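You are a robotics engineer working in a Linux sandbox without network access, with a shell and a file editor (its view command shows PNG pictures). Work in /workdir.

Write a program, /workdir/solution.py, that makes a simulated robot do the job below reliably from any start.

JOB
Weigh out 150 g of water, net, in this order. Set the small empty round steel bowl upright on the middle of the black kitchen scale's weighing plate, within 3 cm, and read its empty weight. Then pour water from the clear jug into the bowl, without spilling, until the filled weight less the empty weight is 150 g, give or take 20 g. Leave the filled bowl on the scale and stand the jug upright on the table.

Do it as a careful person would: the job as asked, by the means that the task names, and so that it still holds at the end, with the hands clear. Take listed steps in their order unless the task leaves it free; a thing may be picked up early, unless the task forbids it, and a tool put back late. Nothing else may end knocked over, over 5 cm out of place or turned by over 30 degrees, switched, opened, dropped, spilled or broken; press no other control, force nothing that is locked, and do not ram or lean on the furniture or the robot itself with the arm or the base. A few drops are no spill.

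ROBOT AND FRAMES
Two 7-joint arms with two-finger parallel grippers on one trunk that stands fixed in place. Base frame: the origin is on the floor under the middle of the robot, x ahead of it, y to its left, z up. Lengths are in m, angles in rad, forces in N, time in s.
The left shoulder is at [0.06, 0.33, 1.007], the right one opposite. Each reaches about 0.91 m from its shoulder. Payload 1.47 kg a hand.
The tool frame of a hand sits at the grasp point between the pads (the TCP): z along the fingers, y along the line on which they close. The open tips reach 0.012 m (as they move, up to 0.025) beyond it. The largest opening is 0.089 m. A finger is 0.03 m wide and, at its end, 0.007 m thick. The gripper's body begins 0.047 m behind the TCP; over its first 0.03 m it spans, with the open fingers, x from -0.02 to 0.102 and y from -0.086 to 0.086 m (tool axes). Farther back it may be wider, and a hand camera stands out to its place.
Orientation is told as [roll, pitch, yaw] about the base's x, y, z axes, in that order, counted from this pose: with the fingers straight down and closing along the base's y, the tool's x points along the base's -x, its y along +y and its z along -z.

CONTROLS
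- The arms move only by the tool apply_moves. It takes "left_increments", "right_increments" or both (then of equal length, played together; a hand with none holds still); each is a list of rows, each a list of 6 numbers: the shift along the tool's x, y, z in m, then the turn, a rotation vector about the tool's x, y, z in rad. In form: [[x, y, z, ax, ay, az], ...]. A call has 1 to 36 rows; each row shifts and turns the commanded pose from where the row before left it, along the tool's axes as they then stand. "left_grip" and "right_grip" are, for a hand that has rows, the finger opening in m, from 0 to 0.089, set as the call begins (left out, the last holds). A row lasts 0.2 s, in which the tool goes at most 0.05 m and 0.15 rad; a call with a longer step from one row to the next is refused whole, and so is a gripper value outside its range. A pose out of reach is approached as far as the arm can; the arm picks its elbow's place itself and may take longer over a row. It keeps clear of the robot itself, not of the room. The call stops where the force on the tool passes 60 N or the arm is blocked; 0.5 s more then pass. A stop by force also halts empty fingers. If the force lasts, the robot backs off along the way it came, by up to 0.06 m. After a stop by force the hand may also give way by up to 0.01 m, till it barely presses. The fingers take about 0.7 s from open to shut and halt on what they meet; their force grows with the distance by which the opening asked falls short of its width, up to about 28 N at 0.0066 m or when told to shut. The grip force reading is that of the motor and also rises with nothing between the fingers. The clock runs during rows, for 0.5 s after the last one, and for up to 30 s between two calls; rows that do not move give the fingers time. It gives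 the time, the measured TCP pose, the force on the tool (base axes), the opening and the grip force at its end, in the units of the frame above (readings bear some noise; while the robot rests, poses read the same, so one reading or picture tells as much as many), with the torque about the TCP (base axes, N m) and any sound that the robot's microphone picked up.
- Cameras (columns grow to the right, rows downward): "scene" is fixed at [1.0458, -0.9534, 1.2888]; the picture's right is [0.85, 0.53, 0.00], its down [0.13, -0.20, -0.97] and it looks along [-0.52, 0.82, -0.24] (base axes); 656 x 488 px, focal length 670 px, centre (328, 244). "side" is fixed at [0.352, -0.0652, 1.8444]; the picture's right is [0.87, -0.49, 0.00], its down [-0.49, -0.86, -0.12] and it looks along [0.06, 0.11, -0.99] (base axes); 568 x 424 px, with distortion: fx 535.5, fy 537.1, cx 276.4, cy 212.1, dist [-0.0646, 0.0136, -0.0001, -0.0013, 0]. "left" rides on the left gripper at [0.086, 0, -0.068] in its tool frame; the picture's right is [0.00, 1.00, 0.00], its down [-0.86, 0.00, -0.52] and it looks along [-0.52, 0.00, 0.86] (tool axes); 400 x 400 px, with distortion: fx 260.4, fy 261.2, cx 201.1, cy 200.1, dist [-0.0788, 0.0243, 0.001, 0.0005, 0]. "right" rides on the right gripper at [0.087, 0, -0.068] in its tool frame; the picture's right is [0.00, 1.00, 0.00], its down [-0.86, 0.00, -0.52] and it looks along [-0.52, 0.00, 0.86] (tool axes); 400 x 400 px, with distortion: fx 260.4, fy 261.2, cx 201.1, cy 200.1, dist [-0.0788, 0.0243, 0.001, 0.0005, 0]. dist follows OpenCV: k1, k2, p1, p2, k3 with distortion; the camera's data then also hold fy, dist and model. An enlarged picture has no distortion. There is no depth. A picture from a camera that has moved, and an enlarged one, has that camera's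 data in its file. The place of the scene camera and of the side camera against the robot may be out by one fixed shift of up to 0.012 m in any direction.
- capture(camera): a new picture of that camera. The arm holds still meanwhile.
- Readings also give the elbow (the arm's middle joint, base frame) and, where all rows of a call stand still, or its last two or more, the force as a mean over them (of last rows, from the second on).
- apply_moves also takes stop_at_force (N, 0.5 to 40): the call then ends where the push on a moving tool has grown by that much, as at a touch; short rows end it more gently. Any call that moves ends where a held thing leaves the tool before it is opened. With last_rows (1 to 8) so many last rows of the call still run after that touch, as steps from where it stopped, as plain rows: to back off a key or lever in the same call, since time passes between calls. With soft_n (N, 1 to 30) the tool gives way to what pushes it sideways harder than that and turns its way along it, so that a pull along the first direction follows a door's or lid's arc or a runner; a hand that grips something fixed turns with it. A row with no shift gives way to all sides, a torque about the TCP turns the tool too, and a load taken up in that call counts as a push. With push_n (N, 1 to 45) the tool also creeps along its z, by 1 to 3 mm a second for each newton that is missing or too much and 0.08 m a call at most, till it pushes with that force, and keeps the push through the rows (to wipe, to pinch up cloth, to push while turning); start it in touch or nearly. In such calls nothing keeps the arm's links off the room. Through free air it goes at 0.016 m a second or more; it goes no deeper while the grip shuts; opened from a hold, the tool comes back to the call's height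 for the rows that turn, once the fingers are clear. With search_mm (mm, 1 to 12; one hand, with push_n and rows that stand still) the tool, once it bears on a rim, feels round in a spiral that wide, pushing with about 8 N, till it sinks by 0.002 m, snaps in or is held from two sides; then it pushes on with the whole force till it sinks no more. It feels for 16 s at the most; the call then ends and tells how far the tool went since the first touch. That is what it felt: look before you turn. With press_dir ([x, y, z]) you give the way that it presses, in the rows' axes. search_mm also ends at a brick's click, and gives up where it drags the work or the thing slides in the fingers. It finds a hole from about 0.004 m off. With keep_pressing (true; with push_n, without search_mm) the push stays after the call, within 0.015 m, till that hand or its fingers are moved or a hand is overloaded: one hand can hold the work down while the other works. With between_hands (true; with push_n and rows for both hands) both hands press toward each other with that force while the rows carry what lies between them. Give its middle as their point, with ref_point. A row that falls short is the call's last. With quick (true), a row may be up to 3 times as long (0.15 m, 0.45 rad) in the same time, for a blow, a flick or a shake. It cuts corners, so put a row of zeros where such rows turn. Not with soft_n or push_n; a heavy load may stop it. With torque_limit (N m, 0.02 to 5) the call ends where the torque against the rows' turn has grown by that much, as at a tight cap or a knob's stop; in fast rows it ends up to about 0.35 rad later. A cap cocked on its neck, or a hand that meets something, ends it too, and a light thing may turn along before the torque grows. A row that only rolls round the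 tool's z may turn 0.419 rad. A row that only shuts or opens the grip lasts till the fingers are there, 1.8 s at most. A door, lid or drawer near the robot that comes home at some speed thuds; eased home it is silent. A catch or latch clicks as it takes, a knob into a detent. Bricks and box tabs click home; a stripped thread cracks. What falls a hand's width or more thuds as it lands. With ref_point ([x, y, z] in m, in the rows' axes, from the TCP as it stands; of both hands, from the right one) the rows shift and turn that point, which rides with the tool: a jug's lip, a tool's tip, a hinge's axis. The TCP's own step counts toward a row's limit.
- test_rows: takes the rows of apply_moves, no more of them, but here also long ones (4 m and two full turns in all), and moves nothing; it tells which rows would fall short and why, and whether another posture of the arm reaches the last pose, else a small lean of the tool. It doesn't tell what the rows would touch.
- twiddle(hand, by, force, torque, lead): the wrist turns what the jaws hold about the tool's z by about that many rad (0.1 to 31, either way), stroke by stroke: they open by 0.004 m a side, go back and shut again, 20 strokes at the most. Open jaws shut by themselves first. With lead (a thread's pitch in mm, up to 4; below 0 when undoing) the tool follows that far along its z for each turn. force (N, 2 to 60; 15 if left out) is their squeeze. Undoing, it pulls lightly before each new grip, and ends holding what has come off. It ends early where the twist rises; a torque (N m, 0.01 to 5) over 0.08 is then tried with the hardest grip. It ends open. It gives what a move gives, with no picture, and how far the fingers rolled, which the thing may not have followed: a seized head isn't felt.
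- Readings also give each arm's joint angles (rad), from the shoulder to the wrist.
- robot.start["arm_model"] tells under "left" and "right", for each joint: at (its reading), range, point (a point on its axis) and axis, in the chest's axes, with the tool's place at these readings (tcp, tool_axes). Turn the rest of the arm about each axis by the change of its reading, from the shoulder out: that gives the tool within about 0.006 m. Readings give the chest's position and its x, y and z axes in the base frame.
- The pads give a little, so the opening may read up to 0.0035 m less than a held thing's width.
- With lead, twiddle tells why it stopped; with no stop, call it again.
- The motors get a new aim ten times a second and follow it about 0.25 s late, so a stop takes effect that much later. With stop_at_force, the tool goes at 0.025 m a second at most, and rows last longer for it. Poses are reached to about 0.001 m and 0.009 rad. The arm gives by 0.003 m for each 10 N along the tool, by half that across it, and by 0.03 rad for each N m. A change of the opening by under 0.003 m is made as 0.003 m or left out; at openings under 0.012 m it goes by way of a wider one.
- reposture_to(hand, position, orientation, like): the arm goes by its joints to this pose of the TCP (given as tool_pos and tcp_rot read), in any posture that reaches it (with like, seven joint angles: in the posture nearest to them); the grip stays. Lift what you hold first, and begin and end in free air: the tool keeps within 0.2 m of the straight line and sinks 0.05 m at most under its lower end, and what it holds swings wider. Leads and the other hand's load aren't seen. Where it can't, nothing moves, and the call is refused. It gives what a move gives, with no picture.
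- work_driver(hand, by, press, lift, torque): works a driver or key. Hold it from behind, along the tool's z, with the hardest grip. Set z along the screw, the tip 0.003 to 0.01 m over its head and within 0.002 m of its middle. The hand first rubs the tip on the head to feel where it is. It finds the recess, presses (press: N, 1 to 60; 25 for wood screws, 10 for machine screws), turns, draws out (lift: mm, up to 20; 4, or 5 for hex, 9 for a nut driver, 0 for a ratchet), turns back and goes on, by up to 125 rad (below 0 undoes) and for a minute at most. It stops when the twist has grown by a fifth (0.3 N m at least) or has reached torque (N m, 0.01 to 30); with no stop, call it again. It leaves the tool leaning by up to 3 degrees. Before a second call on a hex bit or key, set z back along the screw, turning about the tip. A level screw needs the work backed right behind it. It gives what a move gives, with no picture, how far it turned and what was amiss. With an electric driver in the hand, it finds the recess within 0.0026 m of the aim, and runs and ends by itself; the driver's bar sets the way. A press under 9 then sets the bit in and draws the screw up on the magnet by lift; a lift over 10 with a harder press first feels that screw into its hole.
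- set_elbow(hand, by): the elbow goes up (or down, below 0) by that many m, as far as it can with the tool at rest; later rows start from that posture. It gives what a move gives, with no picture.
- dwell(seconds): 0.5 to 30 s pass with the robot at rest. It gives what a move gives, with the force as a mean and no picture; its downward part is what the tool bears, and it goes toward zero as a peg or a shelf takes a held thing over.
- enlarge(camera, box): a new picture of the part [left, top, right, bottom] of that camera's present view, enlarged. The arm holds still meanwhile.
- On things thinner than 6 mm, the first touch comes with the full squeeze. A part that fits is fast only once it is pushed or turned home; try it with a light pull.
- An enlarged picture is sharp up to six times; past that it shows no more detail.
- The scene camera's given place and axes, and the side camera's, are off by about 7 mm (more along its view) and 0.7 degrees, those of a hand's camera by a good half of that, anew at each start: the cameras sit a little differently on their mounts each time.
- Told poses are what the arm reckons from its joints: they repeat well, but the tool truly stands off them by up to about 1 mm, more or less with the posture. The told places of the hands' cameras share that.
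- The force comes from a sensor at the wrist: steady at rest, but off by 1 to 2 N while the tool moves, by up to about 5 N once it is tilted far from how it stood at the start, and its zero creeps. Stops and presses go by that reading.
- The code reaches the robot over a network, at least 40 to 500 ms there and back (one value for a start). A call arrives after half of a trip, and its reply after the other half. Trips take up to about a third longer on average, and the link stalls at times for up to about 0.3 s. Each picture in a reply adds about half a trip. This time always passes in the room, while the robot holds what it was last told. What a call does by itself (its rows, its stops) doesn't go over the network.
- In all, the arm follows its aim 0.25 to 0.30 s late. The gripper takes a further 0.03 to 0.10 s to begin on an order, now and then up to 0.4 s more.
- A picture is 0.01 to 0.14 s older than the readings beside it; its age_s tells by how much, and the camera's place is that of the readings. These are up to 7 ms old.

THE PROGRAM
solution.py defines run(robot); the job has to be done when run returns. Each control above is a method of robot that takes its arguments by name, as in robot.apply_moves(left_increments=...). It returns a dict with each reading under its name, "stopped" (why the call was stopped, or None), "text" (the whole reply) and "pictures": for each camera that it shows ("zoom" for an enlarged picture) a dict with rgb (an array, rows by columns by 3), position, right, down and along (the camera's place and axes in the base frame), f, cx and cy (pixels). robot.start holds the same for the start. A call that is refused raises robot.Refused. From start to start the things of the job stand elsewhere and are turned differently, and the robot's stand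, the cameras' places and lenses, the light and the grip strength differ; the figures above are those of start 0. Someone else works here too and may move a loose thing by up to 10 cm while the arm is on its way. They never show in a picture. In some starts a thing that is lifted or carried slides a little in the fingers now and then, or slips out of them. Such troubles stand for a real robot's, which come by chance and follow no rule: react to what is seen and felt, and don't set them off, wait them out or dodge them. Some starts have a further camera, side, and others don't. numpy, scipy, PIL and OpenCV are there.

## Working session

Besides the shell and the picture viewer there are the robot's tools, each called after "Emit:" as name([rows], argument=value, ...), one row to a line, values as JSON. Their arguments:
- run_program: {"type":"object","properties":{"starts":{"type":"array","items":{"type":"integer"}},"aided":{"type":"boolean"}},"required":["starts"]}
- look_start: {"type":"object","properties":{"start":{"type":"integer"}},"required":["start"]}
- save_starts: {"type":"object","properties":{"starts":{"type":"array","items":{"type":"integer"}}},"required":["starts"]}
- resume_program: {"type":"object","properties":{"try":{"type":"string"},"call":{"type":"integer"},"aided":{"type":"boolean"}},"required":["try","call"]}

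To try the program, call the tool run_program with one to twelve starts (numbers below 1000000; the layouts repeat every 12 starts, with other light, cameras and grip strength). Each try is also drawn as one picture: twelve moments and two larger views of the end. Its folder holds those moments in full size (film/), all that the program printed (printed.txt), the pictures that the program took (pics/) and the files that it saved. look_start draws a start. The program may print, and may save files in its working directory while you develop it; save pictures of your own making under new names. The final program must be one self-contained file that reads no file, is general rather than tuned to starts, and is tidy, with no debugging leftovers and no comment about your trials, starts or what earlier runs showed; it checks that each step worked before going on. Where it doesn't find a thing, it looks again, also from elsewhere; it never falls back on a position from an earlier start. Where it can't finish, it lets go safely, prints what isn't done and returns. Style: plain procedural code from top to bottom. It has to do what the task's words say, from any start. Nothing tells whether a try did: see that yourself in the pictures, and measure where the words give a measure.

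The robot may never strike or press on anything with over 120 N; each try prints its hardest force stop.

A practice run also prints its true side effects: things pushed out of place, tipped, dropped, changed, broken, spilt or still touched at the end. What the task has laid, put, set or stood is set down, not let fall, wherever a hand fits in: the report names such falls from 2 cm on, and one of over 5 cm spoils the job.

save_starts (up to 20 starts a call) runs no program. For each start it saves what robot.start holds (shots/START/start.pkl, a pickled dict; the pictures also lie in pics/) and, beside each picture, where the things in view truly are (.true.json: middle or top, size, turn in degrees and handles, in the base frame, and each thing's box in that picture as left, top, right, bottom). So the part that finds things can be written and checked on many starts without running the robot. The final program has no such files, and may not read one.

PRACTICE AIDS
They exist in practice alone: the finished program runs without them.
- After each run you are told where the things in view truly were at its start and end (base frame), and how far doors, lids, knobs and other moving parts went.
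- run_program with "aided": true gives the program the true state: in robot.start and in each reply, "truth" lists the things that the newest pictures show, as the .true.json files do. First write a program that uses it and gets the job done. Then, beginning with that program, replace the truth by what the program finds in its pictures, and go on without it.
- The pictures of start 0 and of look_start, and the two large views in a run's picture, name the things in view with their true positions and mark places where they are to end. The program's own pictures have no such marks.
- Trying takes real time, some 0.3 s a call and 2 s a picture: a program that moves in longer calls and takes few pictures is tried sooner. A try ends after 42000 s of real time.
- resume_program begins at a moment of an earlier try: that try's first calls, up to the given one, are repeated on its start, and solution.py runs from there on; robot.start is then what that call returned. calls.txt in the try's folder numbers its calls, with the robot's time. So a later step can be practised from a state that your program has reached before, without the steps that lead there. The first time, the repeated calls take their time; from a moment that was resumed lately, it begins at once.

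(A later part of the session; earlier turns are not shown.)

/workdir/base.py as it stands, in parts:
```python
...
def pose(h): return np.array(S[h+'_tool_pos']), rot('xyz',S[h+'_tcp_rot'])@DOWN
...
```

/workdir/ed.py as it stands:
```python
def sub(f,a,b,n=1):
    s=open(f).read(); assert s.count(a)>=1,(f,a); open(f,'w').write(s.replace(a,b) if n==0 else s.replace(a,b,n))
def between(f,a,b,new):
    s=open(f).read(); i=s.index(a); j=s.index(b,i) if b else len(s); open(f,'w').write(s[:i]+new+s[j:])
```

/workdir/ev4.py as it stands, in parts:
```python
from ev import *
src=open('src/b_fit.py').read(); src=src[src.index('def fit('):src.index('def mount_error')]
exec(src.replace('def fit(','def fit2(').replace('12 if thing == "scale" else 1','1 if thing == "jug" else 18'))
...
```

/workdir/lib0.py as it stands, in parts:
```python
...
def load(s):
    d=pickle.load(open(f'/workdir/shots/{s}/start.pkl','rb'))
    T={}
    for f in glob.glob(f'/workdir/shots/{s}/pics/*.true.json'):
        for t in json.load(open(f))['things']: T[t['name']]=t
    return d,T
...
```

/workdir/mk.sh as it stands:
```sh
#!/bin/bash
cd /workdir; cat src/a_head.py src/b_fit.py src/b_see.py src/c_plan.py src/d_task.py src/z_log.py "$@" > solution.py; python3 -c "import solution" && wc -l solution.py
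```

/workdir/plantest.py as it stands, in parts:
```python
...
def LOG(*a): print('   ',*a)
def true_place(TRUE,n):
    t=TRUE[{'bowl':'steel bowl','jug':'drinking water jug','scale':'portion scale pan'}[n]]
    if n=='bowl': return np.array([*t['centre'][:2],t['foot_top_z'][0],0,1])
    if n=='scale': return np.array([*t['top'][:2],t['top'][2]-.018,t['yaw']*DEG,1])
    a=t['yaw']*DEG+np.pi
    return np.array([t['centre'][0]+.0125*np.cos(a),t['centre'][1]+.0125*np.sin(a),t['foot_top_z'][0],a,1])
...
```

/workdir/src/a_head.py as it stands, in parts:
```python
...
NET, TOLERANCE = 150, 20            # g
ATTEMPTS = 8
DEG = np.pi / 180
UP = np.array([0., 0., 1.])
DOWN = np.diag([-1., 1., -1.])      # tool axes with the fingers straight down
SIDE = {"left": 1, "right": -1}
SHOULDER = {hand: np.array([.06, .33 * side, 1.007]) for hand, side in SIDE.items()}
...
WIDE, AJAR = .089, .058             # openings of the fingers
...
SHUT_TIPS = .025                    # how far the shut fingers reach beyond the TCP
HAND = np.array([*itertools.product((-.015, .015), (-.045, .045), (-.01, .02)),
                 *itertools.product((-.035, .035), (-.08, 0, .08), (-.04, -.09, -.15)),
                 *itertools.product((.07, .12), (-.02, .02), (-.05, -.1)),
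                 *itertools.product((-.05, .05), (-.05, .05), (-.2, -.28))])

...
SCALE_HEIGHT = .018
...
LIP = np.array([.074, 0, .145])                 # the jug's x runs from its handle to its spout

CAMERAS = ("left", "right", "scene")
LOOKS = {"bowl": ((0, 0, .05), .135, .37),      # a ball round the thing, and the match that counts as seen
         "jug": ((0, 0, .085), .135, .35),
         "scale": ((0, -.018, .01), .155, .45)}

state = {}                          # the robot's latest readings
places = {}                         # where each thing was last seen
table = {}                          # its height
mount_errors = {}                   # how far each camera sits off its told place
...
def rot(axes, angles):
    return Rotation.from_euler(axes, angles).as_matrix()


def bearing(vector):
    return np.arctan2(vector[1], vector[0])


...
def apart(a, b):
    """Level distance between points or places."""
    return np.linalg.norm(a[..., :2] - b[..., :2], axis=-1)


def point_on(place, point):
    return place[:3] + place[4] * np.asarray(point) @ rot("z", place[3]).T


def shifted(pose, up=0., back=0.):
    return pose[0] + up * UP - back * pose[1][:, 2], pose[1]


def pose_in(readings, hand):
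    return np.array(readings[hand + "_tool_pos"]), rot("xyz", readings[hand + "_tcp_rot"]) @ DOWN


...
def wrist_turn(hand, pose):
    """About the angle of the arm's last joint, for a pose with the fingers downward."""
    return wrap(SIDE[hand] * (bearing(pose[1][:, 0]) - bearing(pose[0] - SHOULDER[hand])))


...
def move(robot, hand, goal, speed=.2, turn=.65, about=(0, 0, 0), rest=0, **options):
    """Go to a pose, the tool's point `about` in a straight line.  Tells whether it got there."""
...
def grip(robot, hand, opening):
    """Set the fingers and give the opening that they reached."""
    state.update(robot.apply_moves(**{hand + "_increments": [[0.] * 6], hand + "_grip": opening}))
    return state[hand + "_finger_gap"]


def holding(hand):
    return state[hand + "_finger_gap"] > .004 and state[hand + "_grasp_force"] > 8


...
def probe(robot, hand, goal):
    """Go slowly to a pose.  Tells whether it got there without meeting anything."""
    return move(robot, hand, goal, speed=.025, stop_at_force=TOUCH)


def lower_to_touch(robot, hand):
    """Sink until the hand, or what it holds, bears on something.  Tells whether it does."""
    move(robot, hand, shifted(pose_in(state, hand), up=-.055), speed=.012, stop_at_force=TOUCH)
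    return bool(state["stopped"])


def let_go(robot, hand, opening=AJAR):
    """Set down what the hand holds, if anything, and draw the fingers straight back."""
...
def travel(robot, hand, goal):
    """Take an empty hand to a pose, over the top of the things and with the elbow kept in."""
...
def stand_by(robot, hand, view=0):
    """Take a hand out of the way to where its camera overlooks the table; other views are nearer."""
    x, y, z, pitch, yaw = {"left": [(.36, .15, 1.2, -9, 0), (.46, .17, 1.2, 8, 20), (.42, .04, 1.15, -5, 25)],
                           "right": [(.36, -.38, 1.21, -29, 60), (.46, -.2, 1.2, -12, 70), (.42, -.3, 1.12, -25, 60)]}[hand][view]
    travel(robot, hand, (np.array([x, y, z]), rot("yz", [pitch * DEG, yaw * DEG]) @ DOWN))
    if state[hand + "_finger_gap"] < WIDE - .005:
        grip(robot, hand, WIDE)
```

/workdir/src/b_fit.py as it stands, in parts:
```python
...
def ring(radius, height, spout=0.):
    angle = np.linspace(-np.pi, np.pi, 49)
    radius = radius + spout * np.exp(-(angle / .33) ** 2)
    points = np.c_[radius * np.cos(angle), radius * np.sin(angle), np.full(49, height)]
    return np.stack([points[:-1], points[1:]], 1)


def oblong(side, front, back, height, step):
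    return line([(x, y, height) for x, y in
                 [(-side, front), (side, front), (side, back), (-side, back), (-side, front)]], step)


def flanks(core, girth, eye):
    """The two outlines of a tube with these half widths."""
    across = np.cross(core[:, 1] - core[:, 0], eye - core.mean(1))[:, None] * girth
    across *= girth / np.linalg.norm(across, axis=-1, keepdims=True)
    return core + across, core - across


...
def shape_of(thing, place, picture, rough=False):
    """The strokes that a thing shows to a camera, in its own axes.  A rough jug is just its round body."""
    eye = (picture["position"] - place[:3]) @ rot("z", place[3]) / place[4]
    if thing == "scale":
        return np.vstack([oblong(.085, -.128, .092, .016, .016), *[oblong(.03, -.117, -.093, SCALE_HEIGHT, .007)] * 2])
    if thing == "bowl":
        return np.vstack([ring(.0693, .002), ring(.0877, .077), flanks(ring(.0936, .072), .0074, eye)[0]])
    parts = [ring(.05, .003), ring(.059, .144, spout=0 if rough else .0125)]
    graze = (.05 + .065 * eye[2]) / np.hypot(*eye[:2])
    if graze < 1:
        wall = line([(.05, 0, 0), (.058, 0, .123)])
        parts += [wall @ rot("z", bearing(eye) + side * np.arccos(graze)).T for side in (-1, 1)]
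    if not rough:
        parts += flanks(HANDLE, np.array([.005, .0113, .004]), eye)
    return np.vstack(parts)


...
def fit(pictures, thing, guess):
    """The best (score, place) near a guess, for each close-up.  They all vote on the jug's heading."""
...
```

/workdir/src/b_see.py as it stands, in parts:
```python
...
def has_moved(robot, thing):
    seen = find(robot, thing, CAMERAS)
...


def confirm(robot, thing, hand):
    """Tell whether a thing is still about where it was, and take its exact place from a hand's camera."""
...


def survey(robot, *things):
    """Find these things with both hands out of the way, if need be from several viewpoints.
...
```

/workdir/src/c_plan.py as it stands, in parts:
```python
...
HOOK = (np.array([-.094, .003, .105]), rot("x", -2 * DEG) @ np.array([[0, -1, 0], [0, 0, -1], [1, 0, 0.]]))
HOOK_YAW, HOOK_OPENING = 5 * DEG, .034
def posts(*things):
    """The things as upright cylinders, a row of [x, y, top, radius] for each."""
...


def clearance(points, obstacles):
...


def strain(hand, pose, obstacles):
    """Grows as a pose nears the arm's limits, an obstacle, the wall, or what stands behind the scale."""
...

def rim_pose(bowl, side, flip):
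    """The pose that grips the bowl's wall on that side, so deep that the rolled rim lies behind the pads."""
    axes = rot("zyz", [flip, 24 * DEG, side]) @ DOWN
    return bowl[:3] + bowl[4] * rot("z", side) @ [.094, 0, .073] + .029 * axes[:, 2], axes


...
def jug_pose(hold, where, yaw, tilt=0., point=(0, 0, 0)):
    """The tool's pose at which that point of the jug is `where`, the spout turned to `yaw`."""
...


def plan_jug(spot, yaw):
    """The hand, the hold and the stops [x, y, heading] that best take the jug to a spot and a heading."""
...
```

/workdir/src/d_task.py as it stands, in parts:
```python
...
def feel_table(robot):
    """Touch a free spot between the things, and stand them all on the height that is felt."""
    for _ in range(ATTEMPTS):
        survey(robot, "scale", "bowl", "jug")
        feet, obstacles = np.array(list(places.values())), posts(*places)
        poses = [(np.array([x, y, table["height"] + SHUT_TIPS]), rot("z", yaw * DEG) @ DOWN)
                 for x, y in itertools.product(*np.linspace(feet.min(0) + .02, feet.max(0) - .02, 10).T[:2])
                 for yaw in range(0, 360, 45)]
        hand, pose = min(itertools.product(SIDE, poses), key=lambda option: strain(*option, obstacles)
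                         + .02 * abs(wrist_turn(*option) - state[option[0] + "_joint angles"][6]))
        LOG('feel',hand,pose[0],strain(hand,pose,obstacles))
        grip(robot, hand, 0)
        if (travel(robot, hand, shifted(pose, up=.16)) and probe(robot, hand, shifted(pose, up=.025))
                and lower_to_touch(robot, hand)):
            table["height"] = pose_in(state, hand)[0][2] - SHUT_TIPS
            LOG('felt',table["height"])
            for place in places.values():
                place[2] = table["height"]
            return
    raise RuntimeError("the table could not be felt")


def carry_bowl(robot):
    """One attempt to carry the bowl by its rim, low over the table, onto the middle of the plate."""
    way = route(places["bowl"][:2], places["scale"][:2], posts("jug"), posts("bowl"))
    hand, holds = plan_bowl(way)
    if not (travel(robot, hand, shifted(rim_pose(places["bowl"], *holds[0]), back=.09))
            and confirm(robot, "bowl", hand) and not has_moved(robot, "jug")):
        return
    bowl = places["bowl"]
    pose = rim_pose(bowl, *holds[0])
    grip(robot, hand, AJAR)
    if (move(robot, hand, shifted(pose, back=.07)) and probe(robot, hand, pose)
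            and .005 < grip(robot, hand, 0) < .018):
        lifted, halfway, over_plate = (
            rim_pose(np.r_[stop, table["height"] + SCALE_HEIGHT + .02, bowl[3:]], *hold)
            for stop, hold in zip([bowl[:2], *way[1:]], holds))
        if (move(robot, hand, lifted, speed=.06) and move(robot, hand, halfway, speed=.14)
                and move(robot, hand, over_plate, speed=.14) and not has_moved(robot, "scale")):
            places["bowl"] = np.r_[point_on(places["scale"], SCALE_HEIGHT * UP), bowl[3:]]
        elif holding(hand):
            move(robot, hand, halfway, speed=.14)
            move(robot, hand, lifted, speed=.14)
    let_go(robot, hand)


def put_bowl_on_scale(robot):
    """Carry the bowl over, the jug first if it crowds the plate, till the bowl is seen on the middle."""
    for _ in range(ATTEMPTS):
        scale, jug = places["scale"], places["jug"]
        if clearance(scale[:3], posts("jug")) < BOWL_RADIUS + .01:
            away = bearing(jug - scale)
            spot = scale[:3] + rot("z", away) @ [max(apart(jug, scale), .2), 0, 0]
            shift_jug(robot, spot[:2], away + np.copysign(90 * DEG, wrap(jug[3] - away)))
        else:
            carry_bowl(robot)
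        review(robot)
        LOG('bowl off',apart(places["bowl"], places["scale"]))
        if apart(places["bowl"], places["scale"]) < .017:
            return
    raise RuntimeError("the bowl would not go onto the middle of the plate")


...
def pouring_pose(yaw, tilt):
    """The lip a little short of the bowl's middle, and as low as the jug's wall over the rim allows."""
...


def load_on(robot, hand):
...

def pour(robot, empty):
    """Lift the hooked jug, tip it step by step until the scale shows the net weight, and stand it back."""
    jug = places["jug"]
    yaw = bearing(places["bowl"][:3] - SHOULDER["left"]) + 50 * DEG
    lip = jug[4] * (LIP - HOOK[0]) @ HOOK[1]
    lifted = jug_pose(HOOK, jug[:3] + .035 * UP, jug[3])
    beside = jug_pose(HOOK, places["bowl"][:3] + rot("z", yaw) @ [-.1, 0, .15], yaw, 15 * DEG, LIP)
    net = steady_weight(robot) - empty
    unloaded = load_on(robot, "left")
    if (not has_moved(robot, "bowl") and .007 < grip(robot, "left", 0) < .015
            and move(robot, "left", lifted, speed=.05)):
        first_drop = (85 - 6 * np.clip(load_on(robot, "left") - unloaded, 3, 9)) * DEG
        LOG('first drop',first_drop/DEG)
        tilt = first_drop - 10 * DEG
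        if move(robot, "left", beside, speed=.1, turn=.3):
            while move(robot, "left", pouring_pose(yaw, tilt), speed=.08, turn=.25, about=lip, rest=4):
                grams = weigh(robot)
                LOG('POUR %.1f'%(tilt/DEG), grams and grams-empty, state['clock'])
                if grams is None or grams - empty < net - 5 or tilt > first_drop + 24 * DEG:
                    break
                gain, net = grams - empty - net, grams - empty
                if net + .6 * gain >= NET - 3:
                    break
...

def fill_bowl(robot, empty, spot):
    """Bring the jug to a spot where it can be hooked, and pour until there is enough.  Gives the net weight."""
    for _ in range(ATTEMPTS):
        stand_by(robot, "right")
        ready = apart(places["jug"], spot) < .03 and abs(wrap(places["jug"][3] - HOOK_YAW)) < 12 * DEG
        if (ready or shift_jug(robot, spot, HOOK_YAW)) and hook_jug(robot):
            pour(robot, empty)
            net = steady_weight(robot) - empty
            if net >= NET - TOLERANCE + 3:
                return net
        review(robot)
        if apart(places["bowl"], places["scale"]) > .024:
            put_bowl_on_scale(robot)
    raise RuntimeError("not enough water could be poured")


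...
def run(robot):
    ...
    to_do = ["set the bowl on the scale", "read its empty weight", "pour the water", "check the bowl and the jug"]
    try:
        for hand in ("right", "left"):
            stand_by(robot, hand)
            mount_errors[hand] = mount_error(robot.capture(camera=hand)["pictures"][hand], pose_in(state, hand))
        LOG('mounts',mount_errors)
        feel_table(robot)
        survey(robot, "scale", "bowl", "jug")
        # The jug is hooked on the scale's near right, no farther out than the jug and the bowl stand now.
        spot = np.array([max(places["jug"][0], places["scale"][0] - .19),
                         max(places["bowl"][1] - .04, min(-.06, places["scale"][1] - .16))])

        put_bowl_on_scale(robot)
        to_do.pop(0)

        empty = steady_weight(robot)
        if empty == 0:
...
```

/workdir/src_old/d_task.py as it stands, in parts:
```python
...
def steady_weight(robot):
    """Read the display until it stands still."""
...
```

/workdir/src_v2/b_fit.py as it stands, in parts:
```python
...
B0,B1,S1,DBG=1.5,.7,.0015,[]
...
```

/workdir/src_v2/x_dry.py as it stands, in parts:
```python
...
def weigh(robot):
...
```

View /tmp/m2.png

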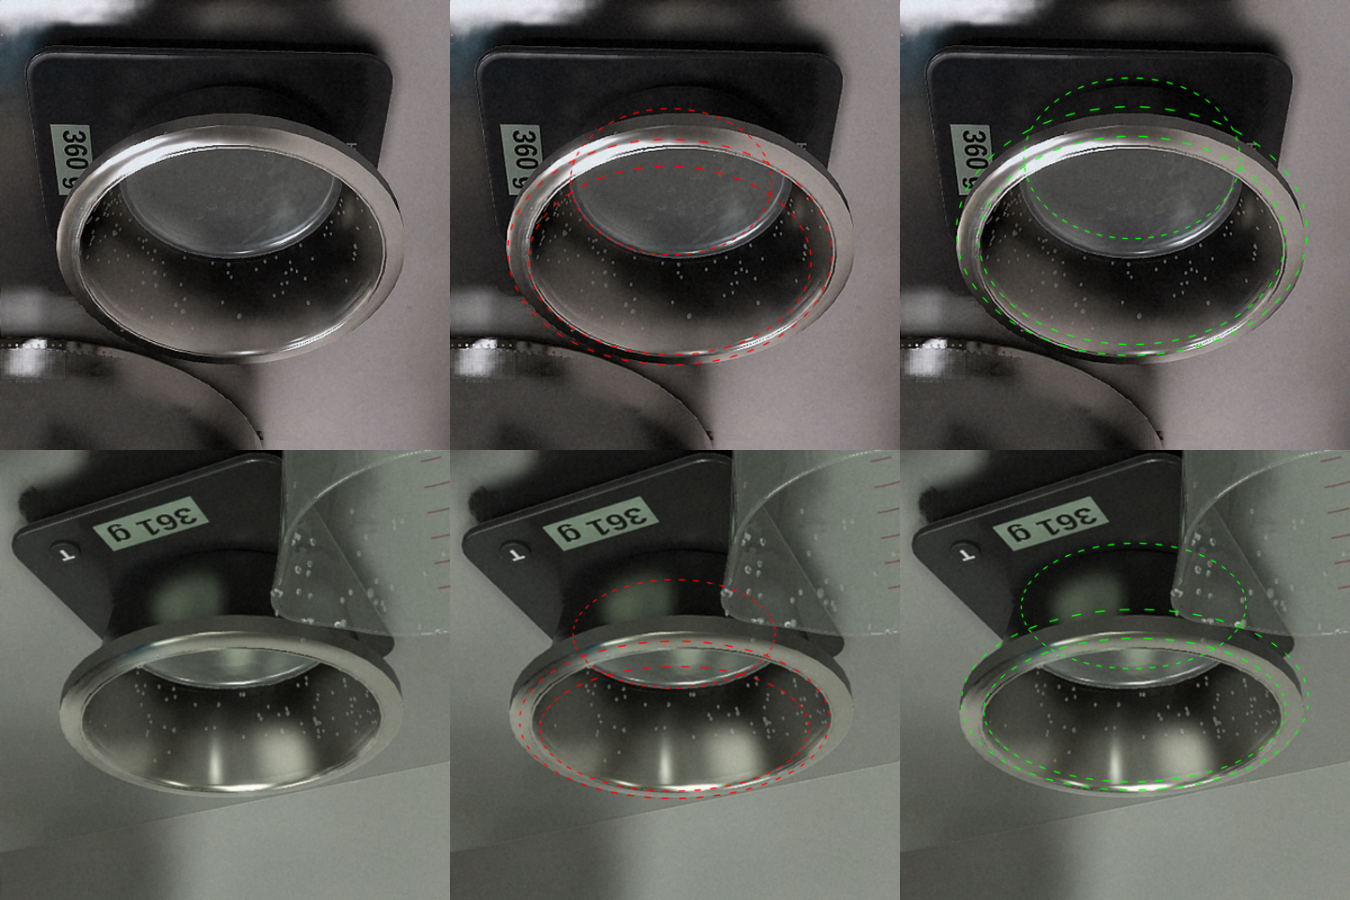

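```bash
cd /workdir && cat > ev5.py <<'E'
from ev import *
import ev
base=ev.shape_of
def mk(a,b,c):
    def f(thing,place,picture,rough=False):
        s=base(thing,place,picture,rough).reshape(3,48,2,3); return np.vstack([s[0]]*a+[s[1]]*b+[s[2]]*c)
    return f
F=sorted(glob.glob('runs/01[578]*/look_*_bowl.pkl'))
for w in eval(sys.argv[1]):
    ev.shape_of=mk(*w); R={}; bad=[]; rng=np.random.default_rng(0)
    for i,f in enumerate(F):
        th,g,P,_,T=pickle.load(open(f,'rb'))
        if apart(g,T)>.02 or '015_start39' in f: continue
        for c,(s,p) in zip(P,fit(P.values(),th,g)):
            e=apart(p,T)*1000
            if e>(14 if c!='scene' else 36): bad.append((f[5:-9],c,round(float(s),2),round(e)))
            else: R.setdefault((c,'true'),[]).append((s,e))
        if i%3==0:
            a=rng.uniform(0,7)
            for c,(s,p) in zip(P,fit(P.values(),th,T+np.r_[np.cos(a),np.sin(a),0,0,0]*rng.uniform(.045,.08))):
                if apart(p,T)>.025: R.setdefault((c,'false'),[]).append((s,0))
    print(w,bad)
    for k in sorted(R):
        a=np.array(R[k]); print('   ',k,np.percentile(a[:,0],[0,5,10,50] if k[1]=='true' else [50,90,100]).round(2),np.percentile(a[:,1],[50,95]).round(1))
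E
(python3 ev5.py '[(1,1,1),(1,2,1)]' > /tmp/l.txt &  python3 ev5.py '[(1,2,2),(0,1,1)]' > /tmp/r.txt; wait); cat /tmp/l.txt /tmp/r.txt
```

```text
(1, 1, 1) [('015_start11/look_13', 'right', 0.44, 14), ('015_start11/look_19', 'right', 0.44, 15), ('015_start11/look_20', 'right', 0.44, 14), ('015_start11/look_23', 'right', 0.44, 15), ('015_start11/look_30', 'right', 0.5, 15), ('018_start52/look_17', 'left', 0.4, 22), ('018_start57/look_17', 'right', 0.37, 33), ('018_start62/look_02', 'scene', 0.47, 44)]
    ('left', 'false') [0.14 0.17 0.22] [0. 0.]
    ('left', 'true') [0.4  0.46 0.48 0.53] [3.6 9.3]
    ('right', 'false') [0.14 0.28 0.39] [0. 0.]
    ('right', 'true') [0.37 0.41 0.43 0.52] [ 4.1 10. ]
    ('scene', 'false') [0.19 0.32 0.42] [0. 0.]
    ('scene', 'true') [0.32 0.36 0.39 0.48] [ 6.3 27.5]
(1, 2, 1) [('015_start11/look_13', 'right', 0.47, 17), ('015_start11/look_19', 'right', 0.48, 16), ('015_start11/look_20', 'right', 0.47, 15), ('015_start11/look_23', 'right', 0.48, 16), ('015_start11/look_30', 'right', 0.53, 16), ('018_start62/look_02', 'scene', 0.49, 44)]
    ('left', 'false') [0.15 0.17 0.2 ] [0. 0.]
    ('left', 'true') [0.47 0.5  0.51 0.57] [4.  9.1]
    ('right', 'false') [0.13 0.28 0.4 ] [0. 0.]
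    ('right', 'true') [0.37 0.45 0.47 0.54] [ 4.5 11.2]
    ('scene', 'false') [0.2  0.32 0.4 ] [0. 0.]
    ('scene', 'true') [0.33 0.39 0.41 0.51] [ 6.8 27.5]
(1, 2, 2) [('015_start11/look_13', 'right', 0.48, 15), ('015_start11/look_19', 'right', 0.48, 15), ('015_start11/look_20', 'right', 0.48, 15), ('015_start11/look_23', 'right', 0.48, 15), ('015_start11/look_30', 'right', 0.53, 15), ('018_start62/look_02', 'scene', 0.48, 44)]
    ('left', 'false') [0.15 0.18 0.2 ] [0. 0.]
    ('left', 'true') [0.42 0.47 0.5  0.56] [3.6 9.3]
    ('right', 'false') [0.14 0.3  0.43] [0. 0.]
    ('right', 'true') [0.38 0.44 0.46 0.55] [ 4.  10.1]
    ('scene', 'false') [0.2  0.35 0.46] [0. 0.]
    ('scene', 'true') [0.31 0.41 0.42 0.5 ] [ 6.5 27.2]
(0, 1, 1) [('015_start11/look_13', 'right', 0.54, 15), ('015_start11/look_19', 'right', 0.54, 15), ('015_start11/look_20', 'right', 0.54, 15), ('015_start11/look_23', 'right', 0.54, 15), ('015_start11/look_30', 'right', 0.59, 15), ('018_start61/look_07', 'left', 0.46, 15), ('018_start62/look_02', 'scene', 0.49, 44)]
    ('left', 'false') [0.16 0.19 0.2 ] [0. 0.]
    ('left', 'true') [0.44 0.5  0.52 0.6 ] [3.6 8.9]
    ('right', 'false') [0.17 0.32 0.48] [0. 0.]
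    ('right', 'true') [0.39 0.49 0.51 0.59] [ 4.  10.1]
    ('scene', 'false') [0.21 0.43 0.52] [0. 0.]
    ('scene', 'true') [0.32 0.43 0.47 0.55] [ 6.7 25. ]
```

```bash
cd /workdir && python3 - <<'E'
from ed import *
sub('src/b_fit.py','ring(.0877, .077), flanks','*[ring(.0877, .077)] * 2, flanks')
sub('src/b_fit.py','''    """The strokes that a thing shows to a camera, in its own axes.  A rough jug is just its round body."""''','''    """The strokes that a thing shows to a camera, in its own axes.  A rough jug is just its round body.

    The scale's display and the inner edge of the bowl's rim are the surest marks, and count twice.
    """''')
sub('src/a_head.py','.135, .37),      #','.135, .41),      #')
sub('src/a_head.py','# its height','# its height, and the near right corner of where things stood')
f='src/d_task.py'
sub(f,'''    if (move(robot, hand, shifted(pose, back=.07)) and probe(robot, hand, pose)
            and .005 < grip(robot, hand, 0) < .018):
''','''    move(robot, hand, shifted(pose, back=.07))
    probe(robot, hand, pose)
    if np.linalg.norm(pose_in(state, hand)[0] - pose[0]) < .02 and .005 < grip(robot, hand, 0) < .025:
''')
sub(f,'''    if (not has_moved(robot, "bowl") and .007 < grip(robot, "left", 0) < .015
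            and move(robot, "left", lifted, speed=.05)):''','''    if .007 < grip(robot, "left", 0) < .015 and move(robot, "left", lifted, speed=.05):''')
sub(f,'if move(robot, "left", beside, speed=.1, turn=.3):','if move(robot, "left", beside, speed=.1, turn=.3) and not has_moved(robot, "bowl"):')
sub(f,'''            table["height"] = pose_in(state, hand)[0][2] - SHUT_TIPS
''','''            table.update(height=pose_in(state, hand)[0][2] - SHUT_TIPS, corner=feet.min(0)[:2])
''')
between(f,"        # The jug is hooked on the scale's near right","        put_bowl_on_scale(robot)\n        to_do","\n")
sub(f,'fill_bowl(robot, empty, spot)','fill_bowl(robot, empty)',0)
sub(f,'''        ready = apart(''','''        spot = hooking_spot()
        ready = apart(''')
open('src/c_plan.py','a').write('''

def hooking_spot():
    """A free spot for the jug on the scale's near right, hardly nearer the table's edges than things have stood."""
    wanted = np.array([places["scale"][0] - .19, min(-.06, places["scale"][1] - .16)])
    spots = np.array([[*table["corner"] + [x, y - .04], table["height"]]
                      for x, y in itertools.product(np.arange(0, .35, .005), repeat=2)])
    spots = spots[clearance(spots, posts("bowl", "scale")) > .085]
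    return spots[apart(spots, wanted).argmin(), :2]
''')
E
cat > final.sh <<'E'
#!/bin/bash
cd /workdir; cat src/a_head.py src/b_fit.py src/b_see.py src/c_plan.py src/d_task.py | grep -v '^ *\(LOOK\)\?LOG(' > solution.py; python3 -c "import solution" && wc -l solution.py; grep -n 'LOG\|DBG\|pickle' solution.py; awk 'length>120{print FILENAME": "FNR}' solution.py
E
chmod +x final.sh; ./final.sh; python3 -m pyflakes solution.py 2>&1 | head; python3 -m pycodestyle --max-line-length=120 solution.py 2>&1 | head
python3 - <<'E'
from plantest import *
for s in range(12):
    d,T=load(s)
    for n in ('scale','bowl','jug'): places[n]=true_place(T,n)
    table.update(height=places['bowl'][2],corner=np.array(list(places.values())).min(0)[:2])
    old=np.array([max(places["jug"][0], places["scale"][0] - .19), max(places["bowl"][1] - .04, min(-.06, places["scale"][1] - .16))])
    places['bowl'][:3]=places['scale'][:3]+[0,0,.018]; print(s,old.round(3),hooking_spot().round(3))
E
sed -n '/^# -* the bowl/,$p' solution.py
```

```text
805 solution.py
solution.py: 197
python3.13: No module named pyflakes
python3.13: No module named pycodestyle
0 [ 0.392 -0.06 ] [ 0.393 -0.058]
1 [ 0.491 -0.06 ] [ 0.493 -0.062]
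2 [ 0.447 -0.06 ] [ 0.439 -0.059]
3 [ 0.511 -0.117] [ 0.511 -0.118]
4 [ 0.444 -0.06 ] [ 0.442 -0.059]
5 [ 0.489 -0.119] [ 0.488 -0.118]
6 [ 0.451 -0.06 ] [ 0.45 -0.06]
7 [ 0.45  -0.076] [ 0.448 -0.076]
8 [ 0.476 -0.06 ] [ 0.476 -0.058]
9 [ 0.4   -0.119] [ 0.4  -0.12]
10 [ 0.473 -0.06 ] [ 0.473 -0.059]
11 [ 0.477 -0.06 ] [ 0.477 -0.062]
# ---------------------------------------------------------------- the bowl

def feel_table(robot):
    """Touch a free spot between the things, and stand them all on the height that is felt."""
    for _ in range(ATTEMPTS):
        survey(robot, "scale", "bowl", "jug")
        feet, obstacles = np.array(list(places.values())), posts(*places)
        poses = [(np.array([x, y, table["height"] + SHUT_TIPS]), rot("z", yaw * DEG) @ DOWN)
                 for x, y in itertools.product(*np.linspace(feet.min(0) + .02, feet.max(0) - .02, 10).T[:2])
                 for yaw in range(0, 360, 45)]
        hand, pose = min(itertools.product(SIDE, poses), key=lambda option: strain(*option, obstacles)
                         + .02 * abs(wrist_turn(*option) - state[option[0] + "_joint angles"][6]))
        grip(robot, hand, 0)
        if (travel(robot, hand, shifted(pose, up=.16)) and probe(robot, hand, shifted(pose, up=.025))
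                and lower_to_touch(robot, hand)):
            table.update(height=pose_in(state, hand)[0][2] - SHUT_TIPS, corner=feet.min(0)[:2])
            for place in places.values():
                place[2] = table["height"]
            return
    raise RuntimeError("the table could not be felt")


def carry_bowl(robot):
    """One attempt to carry the bowl by its rim, low over the table, onto the middle of the plate."""
    way = route(places["bowl"][:2], places["scale"][:2], posts("jug"), posts("bowl"))
    hand, holds = plan_bowl(way)
    if not (travel(robot, hand, shifted(rim_pose(places["bowl"], *holds[0]), back=.09))
            and confirm(robot, "bowl", hand) and not has_moved(robot, "jug")):
        return
    bowl = places["bowl"]
    pose = rim_pose(bowl, *holds[0])
    grip(robot, hand, AJAR)
    move(robot, hand, shifted(pose, back=.07))
    probe(robot, hand, pose)
    if np.linalg.norm(pose_in(state, hand)[0] - pose[0]) < .02 and .005 < grip(robot, hand, 0) < .025:
        lifted, halfway, over_plate = (
            rim_pose(np.r_[stop, table["height"] + SCALE_HEIGHT + .02, bowl[3:]], *hold)
            for stop, hold in zip([bowl[:2], *way[1:]], holds))
        if (move(robot, hand, lifted, speed=.06) and move(robot, hand, halfway, speed=.14)
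                and move(robot, hand, over_plate, speed=.14) and not has_moved(robot, "scale")):
            places["bowl"] = np.r_[point_on(places["scale"], SCALE_HEIGHT * UP), bowl[3:]]
        elif holding(hand):
            move(robot, hand, halfway, speed=.14)
            move(robot, hand, lifted, speed=.14)
    let_go(robot, hand)


def put_bowl_on_scale(robot):
    """Carry the bowl over, the jug first if it crowds the plate, till the bowl is seen on the middle."""
    for _ in range(ATTEMPTS):
        scale, jug = places["scale"], places["jug"]
        if clearance(scale[:3], posts("jug")) < BOWL_RADIUS + .01:
            away = bearing(jug - scale)
            spot = scale[:3] + rot("z", away) @ [max(apart(jug, scale), .2), 0, 0]
            shift_jug(robot, spot[:2], away + np.copysign(90 * DEG, wrap(jug[3] - away)))
        else:
            carry_bowl(robot)
        review(robot)
        if apart(places["bowl"], places["scale"]) < .017:
            return
    raise RuntimeError("the bowl would not go onto the middle of the plate")


# ---------------------------------------------------------------- the jug

def shift_jug(robot, spot, yaw):
    """One attempt to take the jug, just clear of the table, to a spot and a heading."""
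    hand, hold, stops = plan_jug(spot, yaw)
    if not (travel(robot, hand, jug_pose(hold, point_on(places["jug"], (-.012, 0, .07)), places["jug"][3]))
            and confirm(robot, "jug", hand)):
        return False
    jug = places["jug"]
    foot = point_on(jug, (.006, 0, 0))
    stops[(stops == stops[0]).all(1)] = *foot[:2], jug[3]
    grip(robot, hand, AJAR)
    carried = (move(robot, hand, jug_pose(hold, point_on(jug, (-.012, 0, .055)), jug[3]))
               and probe(robot, hand, jug_pose(hold, point_on(jug, (-.012, 0, 0)), jug[3]))
               and grip(robot, hand, .032) < .036
               and move(robot, hand, jug_pose(hold, foot, jug[3]), speed=.02)
               and .016 < grip(robot, hand, 0) < .028
               and all(move(robot, hand, jug_pose(hold, np.r_[x, y, foot[2] + .015], heading),
                            speed=.12, about=-hold[0] @ hold[1]) for x, y, heading in stops))
    if holding(hand):
        lower_to_touch(robot, hand)
    grip(robot, hand, AJAR)
    position, axes = pose_in(state, hand)
    spout = axes @ hold[1][0]
    places["jug"] = np.r_[(position - spout * hold[0][0] * jug[4])[:2], jug[2], bearing(spout), jug[4]]
    move(robot, hand, (position - .012 * spout + .14 * UP, axes), speed=.1)
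    grip(robot, hand, WIDE)
    return carried and confirm(robot, "jug", hand)


def hook_jug(robot):
    """One attempt to put a finger through the jug's handle."""
    pose = jug_pose(HOOK, places["jug"][:3], places["jug"][3])
    stand_by(robot, "right")
    grip(robot, "left", HOOK_OPENING)
    if (travel(robot, "left", shifted(pose, up=.16, back=.045))
            and move(robot, "left", shifted(pose, up=.08, back=.045))
            and probe(robot, "left", shifted(pose, back=.045)) and not has_moved(robot, "jug")):
        if probe(robot, "left", pose):
            return True
        let_go(robot, "left", HOOK_OPENING)
    return False


def pouring_pose(yaw, tilt):
    """The lip a little short of the bowl's middle, and as low as the jug's wall over the rim allows."""
    slope = tilt + 4 * DEG
    over_rim = (.054 * np.cos(slope) + .01) / np.sin(slope)
    lip = places["bowl"][:3] + places["bowl"][4] * rot("z", yaw) @ [-.04, 0, .072 + over_rim]
    return jug_pose(HOOK, lip, yaw, tilt, LIP)


def load_on(robot, hand):
    return -robot.dwell(seconds=1)[hand + "_ft_force"][2]


def pour(robot, empty):
    """Lift the hooked jug, tip it step by step until the scale shows the net weight, and stand it back."""
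    jug = places["jug"]
    yaw = bearing(places["bowl"][:3] - SHOULDER["left"]) + 50 * DEG
    lip = jug[4] * (LIP - HOOK[0]) @ HOOK[1]
    lifted = jug_pose(HOOK, jug[:3] + .035 * UP, jug[3])
    beside = jug_pose(HOOK, places["bowl"][:3] + rot("z", yaw) @ [-.1, 0, .15], yaw, 15 * DEG, LIP)
    net = steady_weight(robot) - empty
    unloaded = load_on(robot, "left")
    if .007 < grip(robot, "left", 0) < .015 and move(robot, "left", lifted, speed=.05):
        first_drop = (85 - 6 * np.clip(load_on(robot, "left") - unloaded, 3, 9)) * DEG
        tilt = first_drop - 10 * DEG
        if move(robot, "left", beside, speed=.1, turn=.3) and not has_moved(robot, "bowl"):
            while move(robot, "left", pouring_pose(yaw, tilt), speed=.08, turn=.25, about=lip, rest=4):
                grams = weigh(robot)
                if grams is None or grams - empty < net - 5 or tilt > first_drop + 24 * DEG:
                    break
                gain, net = grams - empty - net, grams - empty
                if net + .6 * gain >= NET - 3:
                    break
                tilt += np.clip((NET - net - gain) / 50, .4, 2.5) * DEG
            if holding("left"):
                move(robot, "left", pouring_pose(yaw, tilt - 15 * DEG), turn=.5, about=lip, rest=6)
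                move(robot, "left", beside, speed=.1, turn=.4, about=lip)
        if holding("left"):
            move(robot, "left", lifted, speed=.1, turn=.4)
    let_go(robot, "left", HOOK_OPENING)


def fill_bowl(robot, empty):
    """Bring the jug to a spot where it can be hooked, and pour until there is enough.  Gives the net weight."""
    for _ in range(ATTEMPTS):
        stand_by(robot, "right")
        spot = hooking_spot()
        ready = apart(places["jug"], spot) < .03 and abs(wrap(places["jug"][3] - HOOK_YAW)) < 12 * DEG
        if (ready or shift_jug(robot, spot, HOOK_YAW)) and hook_jug(robot):
            pour(robot, empty)
            net = steady_weight(robot) - empty
            if net >= NET - TOLERANCE + 3:
                return net
        review(robot)
        if apart(places["bowl"], places["scale"]) > .024:
            put_bowl_on_scale(robot)
    raise RuntimeError("not enough water could be poured")


# ---------------------------------------------------------------- the job

def run(robot):
    state.update(robot.start)
    places.clear()
    mount_errors.update({name: np.zeros(3) for name in CAMERAS})
    table["height"] = TABLE_GUESS
    to_do = ["set the bowl on the scale", "read its empty weight", "pour the water", "check the bowl and the jug"]
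    try:
        for hand in ("right", "left"):
            stand_by(robot, hand)
            mount_errors[hand] = mount_error(robot.capture(camera=hand)["pictures"][hand], pose_in(state, hand))
        feel_table(robot)
        survey(robot, "scale", "bowl", "jug")

        put_bowl_on_scale(robot)
        to_do.pop(0)

        empty = steady_weight(robot)
        if empty == 0:
            raise RuntimeError("the scale does not bear the bowl")
        print(f"The empty bowl weighs {empty} g.")
        to_do.pop(0)

        net = fill_bowl(robot, empty)
        if net > NET + TOLERANCE:
            raise RuntimeError(f"{net} g went into the bowl, which is too much")
        to_do.pop(0)

        review(robot)
        if apart(places["bowl"], places["scale"]) > .03:
            raise RuntimeError("the bowl has left the middle of the plate")
        print(f"Done: the filled bowl weighs {empty + net} g, {net} g net, and the jug stands on the table.")
    except (RuntimeError, robot.Refused) as trouble:
        print(f"Stopped: {trouble}.  Not done: {'; '.join(to_do)}.")
        for hand in SIDE:
            let_go(robot, hand)
            stand_by(robot, hand)
```

```bash
cd /workdir && python3 - <<'E'
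from ed import *
sub('src/b_fit.py','''        return np.vstack([oblong(.085, -.128, .092, .016, .016), *[oblong(.03, -.117, -.093, SCALE_HEIGHT, .007)] * 2])
''','''        display = oblong(.03, -.117, -.093, SCALE_HEIGHT, .007)
        return np.vstack([oblong(.085, -.128, .092, .016, .016), display, display])
''')
sub('src/b_fit.py','''        return np.vstack([ring(.0693, .002), *[ring(.0877, .077)] * 2, flanks(ring(.0936, .072), .0074, eye)[0]])
''','''        inner_rim, outer_rim = ring(.0877, .077), flanks(ring(.0936, .072), .0074, eye)[0]
        return np.vstack([ring(.0693, .002), inner_rim, inner_rim, outer_rim])
''')
f='src/a_head.py'
between(f,'''    x, y, z, pitch, yaw = {"left"''','    travel(robot, hand, (np.array([x','''    x, y, z, pitch, yaw = VIEWS[hand][view]
''')
sub(f,'''CAMERAS = ("left", "right", "scene")
''','''CAMERAS = ("left", "right", "scene")
VIEWS = {"left": [(.36, .15, 1.2, -9, 0), (.46, .17, 1.2, 8, 20), (.42, .04, 1.15, -5, 25)],    # x, y, z, pitch, yaw
         "right": [(.36, -.38, 1.21, -29, 60), (.46, -.2, 1.2, -12, 70), (.42, -.3, 1.12, -25, 60)]}
''')
sub(f,'''def holding(hand):''','''def take_hold(robot, hand, thinnest, thickest):
    """Shut the fingers.  Tells whether they met something of the expected thickness."""
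    return thinnest < grip(robot, hand, 0) < thickest


def holding(hand):''')
sub(f,'''HAND = np.array([*itertools.product((-.015, .015), (-.045, .045), (-.01, .02)),
                 *itertools.product((-.035, .035), (-.08, 0, .08), (-.04, -.09, -.15)),
                 *itertools.product((.07, .12), (-.02, .02), (-.05, -.1)),
                 *itertools.product((-.05, .05), (-.05, .05), (-.2, -.28))])''','''HAND = np.array([*itertools.product((-.015, .015), (-.045, .045), (-.01, .02)),             # fingers
                 *itertools.product((-.035, .035), (-.08, 0, .08), (-.04, -.09, -.15)),     # body
                 *itertools.product((.07, .12), (-.02, .02), (-.05, -.1)),                  # camera
                 *itertools.product((-.05, .05), (-.05, .05), (-.2, -.28))])                # wrist''')
f='src/d_task.py'
between(f,'def feel_table','def carry_bowl','''def feel_table(robot):
    """Find the things, touch a free spot between them, and find them again on the height that is felt."""
    survey(robot, "scale", "bowl", "jug")
    for _ in range(ATTEMPTS):
        hand, pose = plan_touch()
        grip(robot, hand, 0)
        touched = (travel(robot, hand, shifted(pose, up=.16)) and probe(robot, hand, shifted(pose, up=.025))
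                   and lower_to_touch(robot, hand))
        tips = pose_in(state, hand)[0] - SHUT_TIPS * UP
        if touched:
            LOG('felt',tips)
            for place in places.values():
                place[2] = table["height"] = tips[2]
        survey(robot, "scale", "bowl", "jug")
        if touched and clearance(tips, posts(*places)) > .015:
            table["corner"] = np.min(list(places.values()), 0)[:2]
            return
    raise RuntimeError("the table could not be felt")


''')
sub('src/c_plan.py','def rim_pose','''def plan_touch():
    """The hand and the pose for touching the table with shut fingers, well clear of the things."""
    feet, obstacles = np.array(list(places.values()))[:, :2], posts(*places)
    poses = [(np.array([x, y, table["height"] + SHUT_TIPS]), rot("z", yaw * DEG) @ DOWN)
             for x, y in itertools.product(*np.linspace(feet.min(0) + .02, feet.max(0) - .02, 10).T)
             for yaw in range(0, 360, 45)]
    options = list(itertools.product(SIDE, poses))
    costs = [strain(hand, pose, obstacles) + .02 * abs(wrist_turn(hand, pose) - state[hand + "_joint angles"][6])
             for hand, pose in options]
    return options[np.argmin(costs)]


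def rim_pose''')
sub(f,'''        feel_table(robot)
        survey(robot, "scale", "bowl", "jug")
''','''        feel_table(robot)
''')
sub(f,'.005 < grip(robot, hand, 0) < .025','take_hold(robot, hand, .005, .025)')
sub(f,'.016 < grip(robot, hand, 0) < .028','take_hold(robot, hand, .016, .028)')
between(f,'def shift_jug','def hook_jug','''def brace_jug(robot, hand, hold):
    """Straddle the handle from above, slide the fingertips up to the jug's wall, and shut them."""
    jug = places["jug"]
    above, astride, braced = (jug_pose(hold, point_on(jug, offset), jug[3])
                              for offset in ((-.012, 0, .055), (-.012, 0, 0), (.006, 0, 0)))
    grip(robot, hand, AJAR)
    return (move(robot, hand, above) and probe(robot, hand, astride) and grip(robot, hand, .032) < .036
            and move(robot, hand, braced, speed=.02) and take_hold(robot, hand, .016, .028))


def shift_jug(robot, spot, yaw):
    """One attempt to take the jug, just clear of the table, to a spot and a heading."""
    hand, hold, stops = plan_jug(spot, yaw)
    if not (travel(robot, hand, jug_pose(hold, point_on(places["jug"], (-.012, 0, .07)), places["jug"][3]))
            and confirm(robot, "jug", hand)):
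        return False
    jug = places["jug"]
    stops[(stops == stops[0]).all(1)] = *point_on(jug, (.006, 0, 0))[:2], jug[3]
    carried = brace_jug(robot, hand, hold) and all(
        move(robot, hand, jug_pose(hold, np.r_[x, y, jug[2] + .015], heading), speed=.12, about=-hold[0] @ hold[1])
        for x, y, heading in stops)
    if holding(hand):
        lower_to_touch(robot, hand)
    grip(robot, hand, AJAR)
    position, axes = pose_in(state, hand)
    spout = axes @ hold[1][0]
    places["jug"] = np.r_[(position - spout * hold[0][0] * jug[4])[:2], jug[2], bearing(spout), jug[4]]
    move(robot, hand, (position - .012 * spout + .14 * UP, axes), speed=.1)
    grip(robot, hand, WIDE)
    return carried and confirm(robot, "jug", hand)


''')
between(f,'def pour(','def fill_bowl','''def tip_jug(robot, yaw, first_drop, empty, net):
    """Tip the jug about its lip, in ever smaller steps, till the scale shows the net weight; then tip it back."""
    lip = places["jug"][4] * (LIP - HOOK[0]) @ HOOK[1]
    start = pose_in(state, "left")
    tilt = first_drop - 10 * DEG
    while move(robot, "left", pouring_pose(yaw, tilt), speed=.08, turn=.25, about=lip, rest=4):
        grams = weigh(robot)
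        LOG('POUR %.1f'%(tilt/DEG), grams and grams-empty, state['clock'])
        if grams is None or grams - empty < net - 5 or tilt > first_drop + 24 * DEG:
            break
        gain, net = grams - empty - net, grams - empty
        if net + .6 * gain >= NET - 3:      # some water is still on its way
            break
        tilt += np.clip((NET - net - gain) / 50, .4, 2.5) * DEG
    if holding("left"):
        move(robot, "left", pouring_pose(yaw, tilt - 15 * DEG), turn=.5, about=lip, rest=6)
        move(robot, "left", start, speed=.1, turn=.4, about=lip)


def pour(robot, empty):
    """Lift the hooked jug to the bowl, pour, and stand it back where it was."""
    jug = places["jug"]
    yaw = bearing(places["bowl"][:3] - SHOULDER["left"]) + 50 * DEG
    lifted = jug_pose(HOOK, jug[:3] + .035 * UP, jug[3])
    beside = jug_pose(HOOK, places["bowl"][:3] + rot("z", yaw) @ [-.1, 0, .15], yaw, 15 * DEG, LIP)
    net = steady_weight(robot) - empty
    unloaded = load_on(robot, "left")
    if take_hold(robot, "left", .007, .015) and move(robot, "left", lifted, speed=.05):
        newtons = np.clip(load_on(robot, "left") - unloaded, 3, 9)
        first_drop = (85 - 6 * newtons) * DEG       # a fuller jug runs sooner
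        LOG('first drop',first_drop/DEG)
        if move(robot, "left", beside, speed=.1, turn=.3) and not has_moved(robot, "bowl"):
            tip_jug(robot, yaw, first_drop, empty, net)
        if holding("left"):
            move(robot, "left", lifted, speed=.1, turn=.4)
    let_go(robot, "left", HOOK_OPENING)


''')
E
cat > src/x_fault.py <<'E'
# dev: inject wrong beliefs and early releases to exercise the recovery paths
_rng=[None]; _done=set()
def _once(k,p=1):
    if _rng[0] is None: _rng[0]=np.random.default_rng(int(abs(sum(mount_errors['left']))*1e7))
    if k in _done: return False
    _done.add(k); return _rng[0].random()<p
def _off(th):
    a=_rng[0].uniform(0,7); d=_rng[0].uniform(.03,.08)*np.r_[np.cos(a),np.sin(a)]; places[th]=places[th].copy(); places[th][:2]+=d; LOG('FAULT',th,d.round(3))
def _wrap(name,th,p):
    f=globals()[name]
    def g(*a,**k):
        if _once(name,p): _off(th)
        return f(*a,**k)
    globals()[name]=g
_wrap('carry_bowl','scale',.5); _wrap('shift_jug','jug',.6); _wrap('hook_jug','jug',1); _wrap('pour','bowl',.5)
_mv=move
def move(robot,hand,goal,**k):
    if holding(hand) and k.get('speed') in (.14,.12) and apart(goal[0],pose_in(state,hand)[0])>.04 and _once('drop%s'%k['speed'],.6):
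        p=pose_in(state,hand); _mv(robot,hand,(p[0]+_rng[0].uniform(.3,.9)*(goal[0]-p[0]),p[1]),**k); LOG('FAULT drop'); grip(robot,hand,.058); return False
    return _mv(robot,hand,goal,**k)
E
./final.sh; ./mk.sh src/x_dry.py src/x_fault.py
```

```text
834 solution.py
913 solution.py
```

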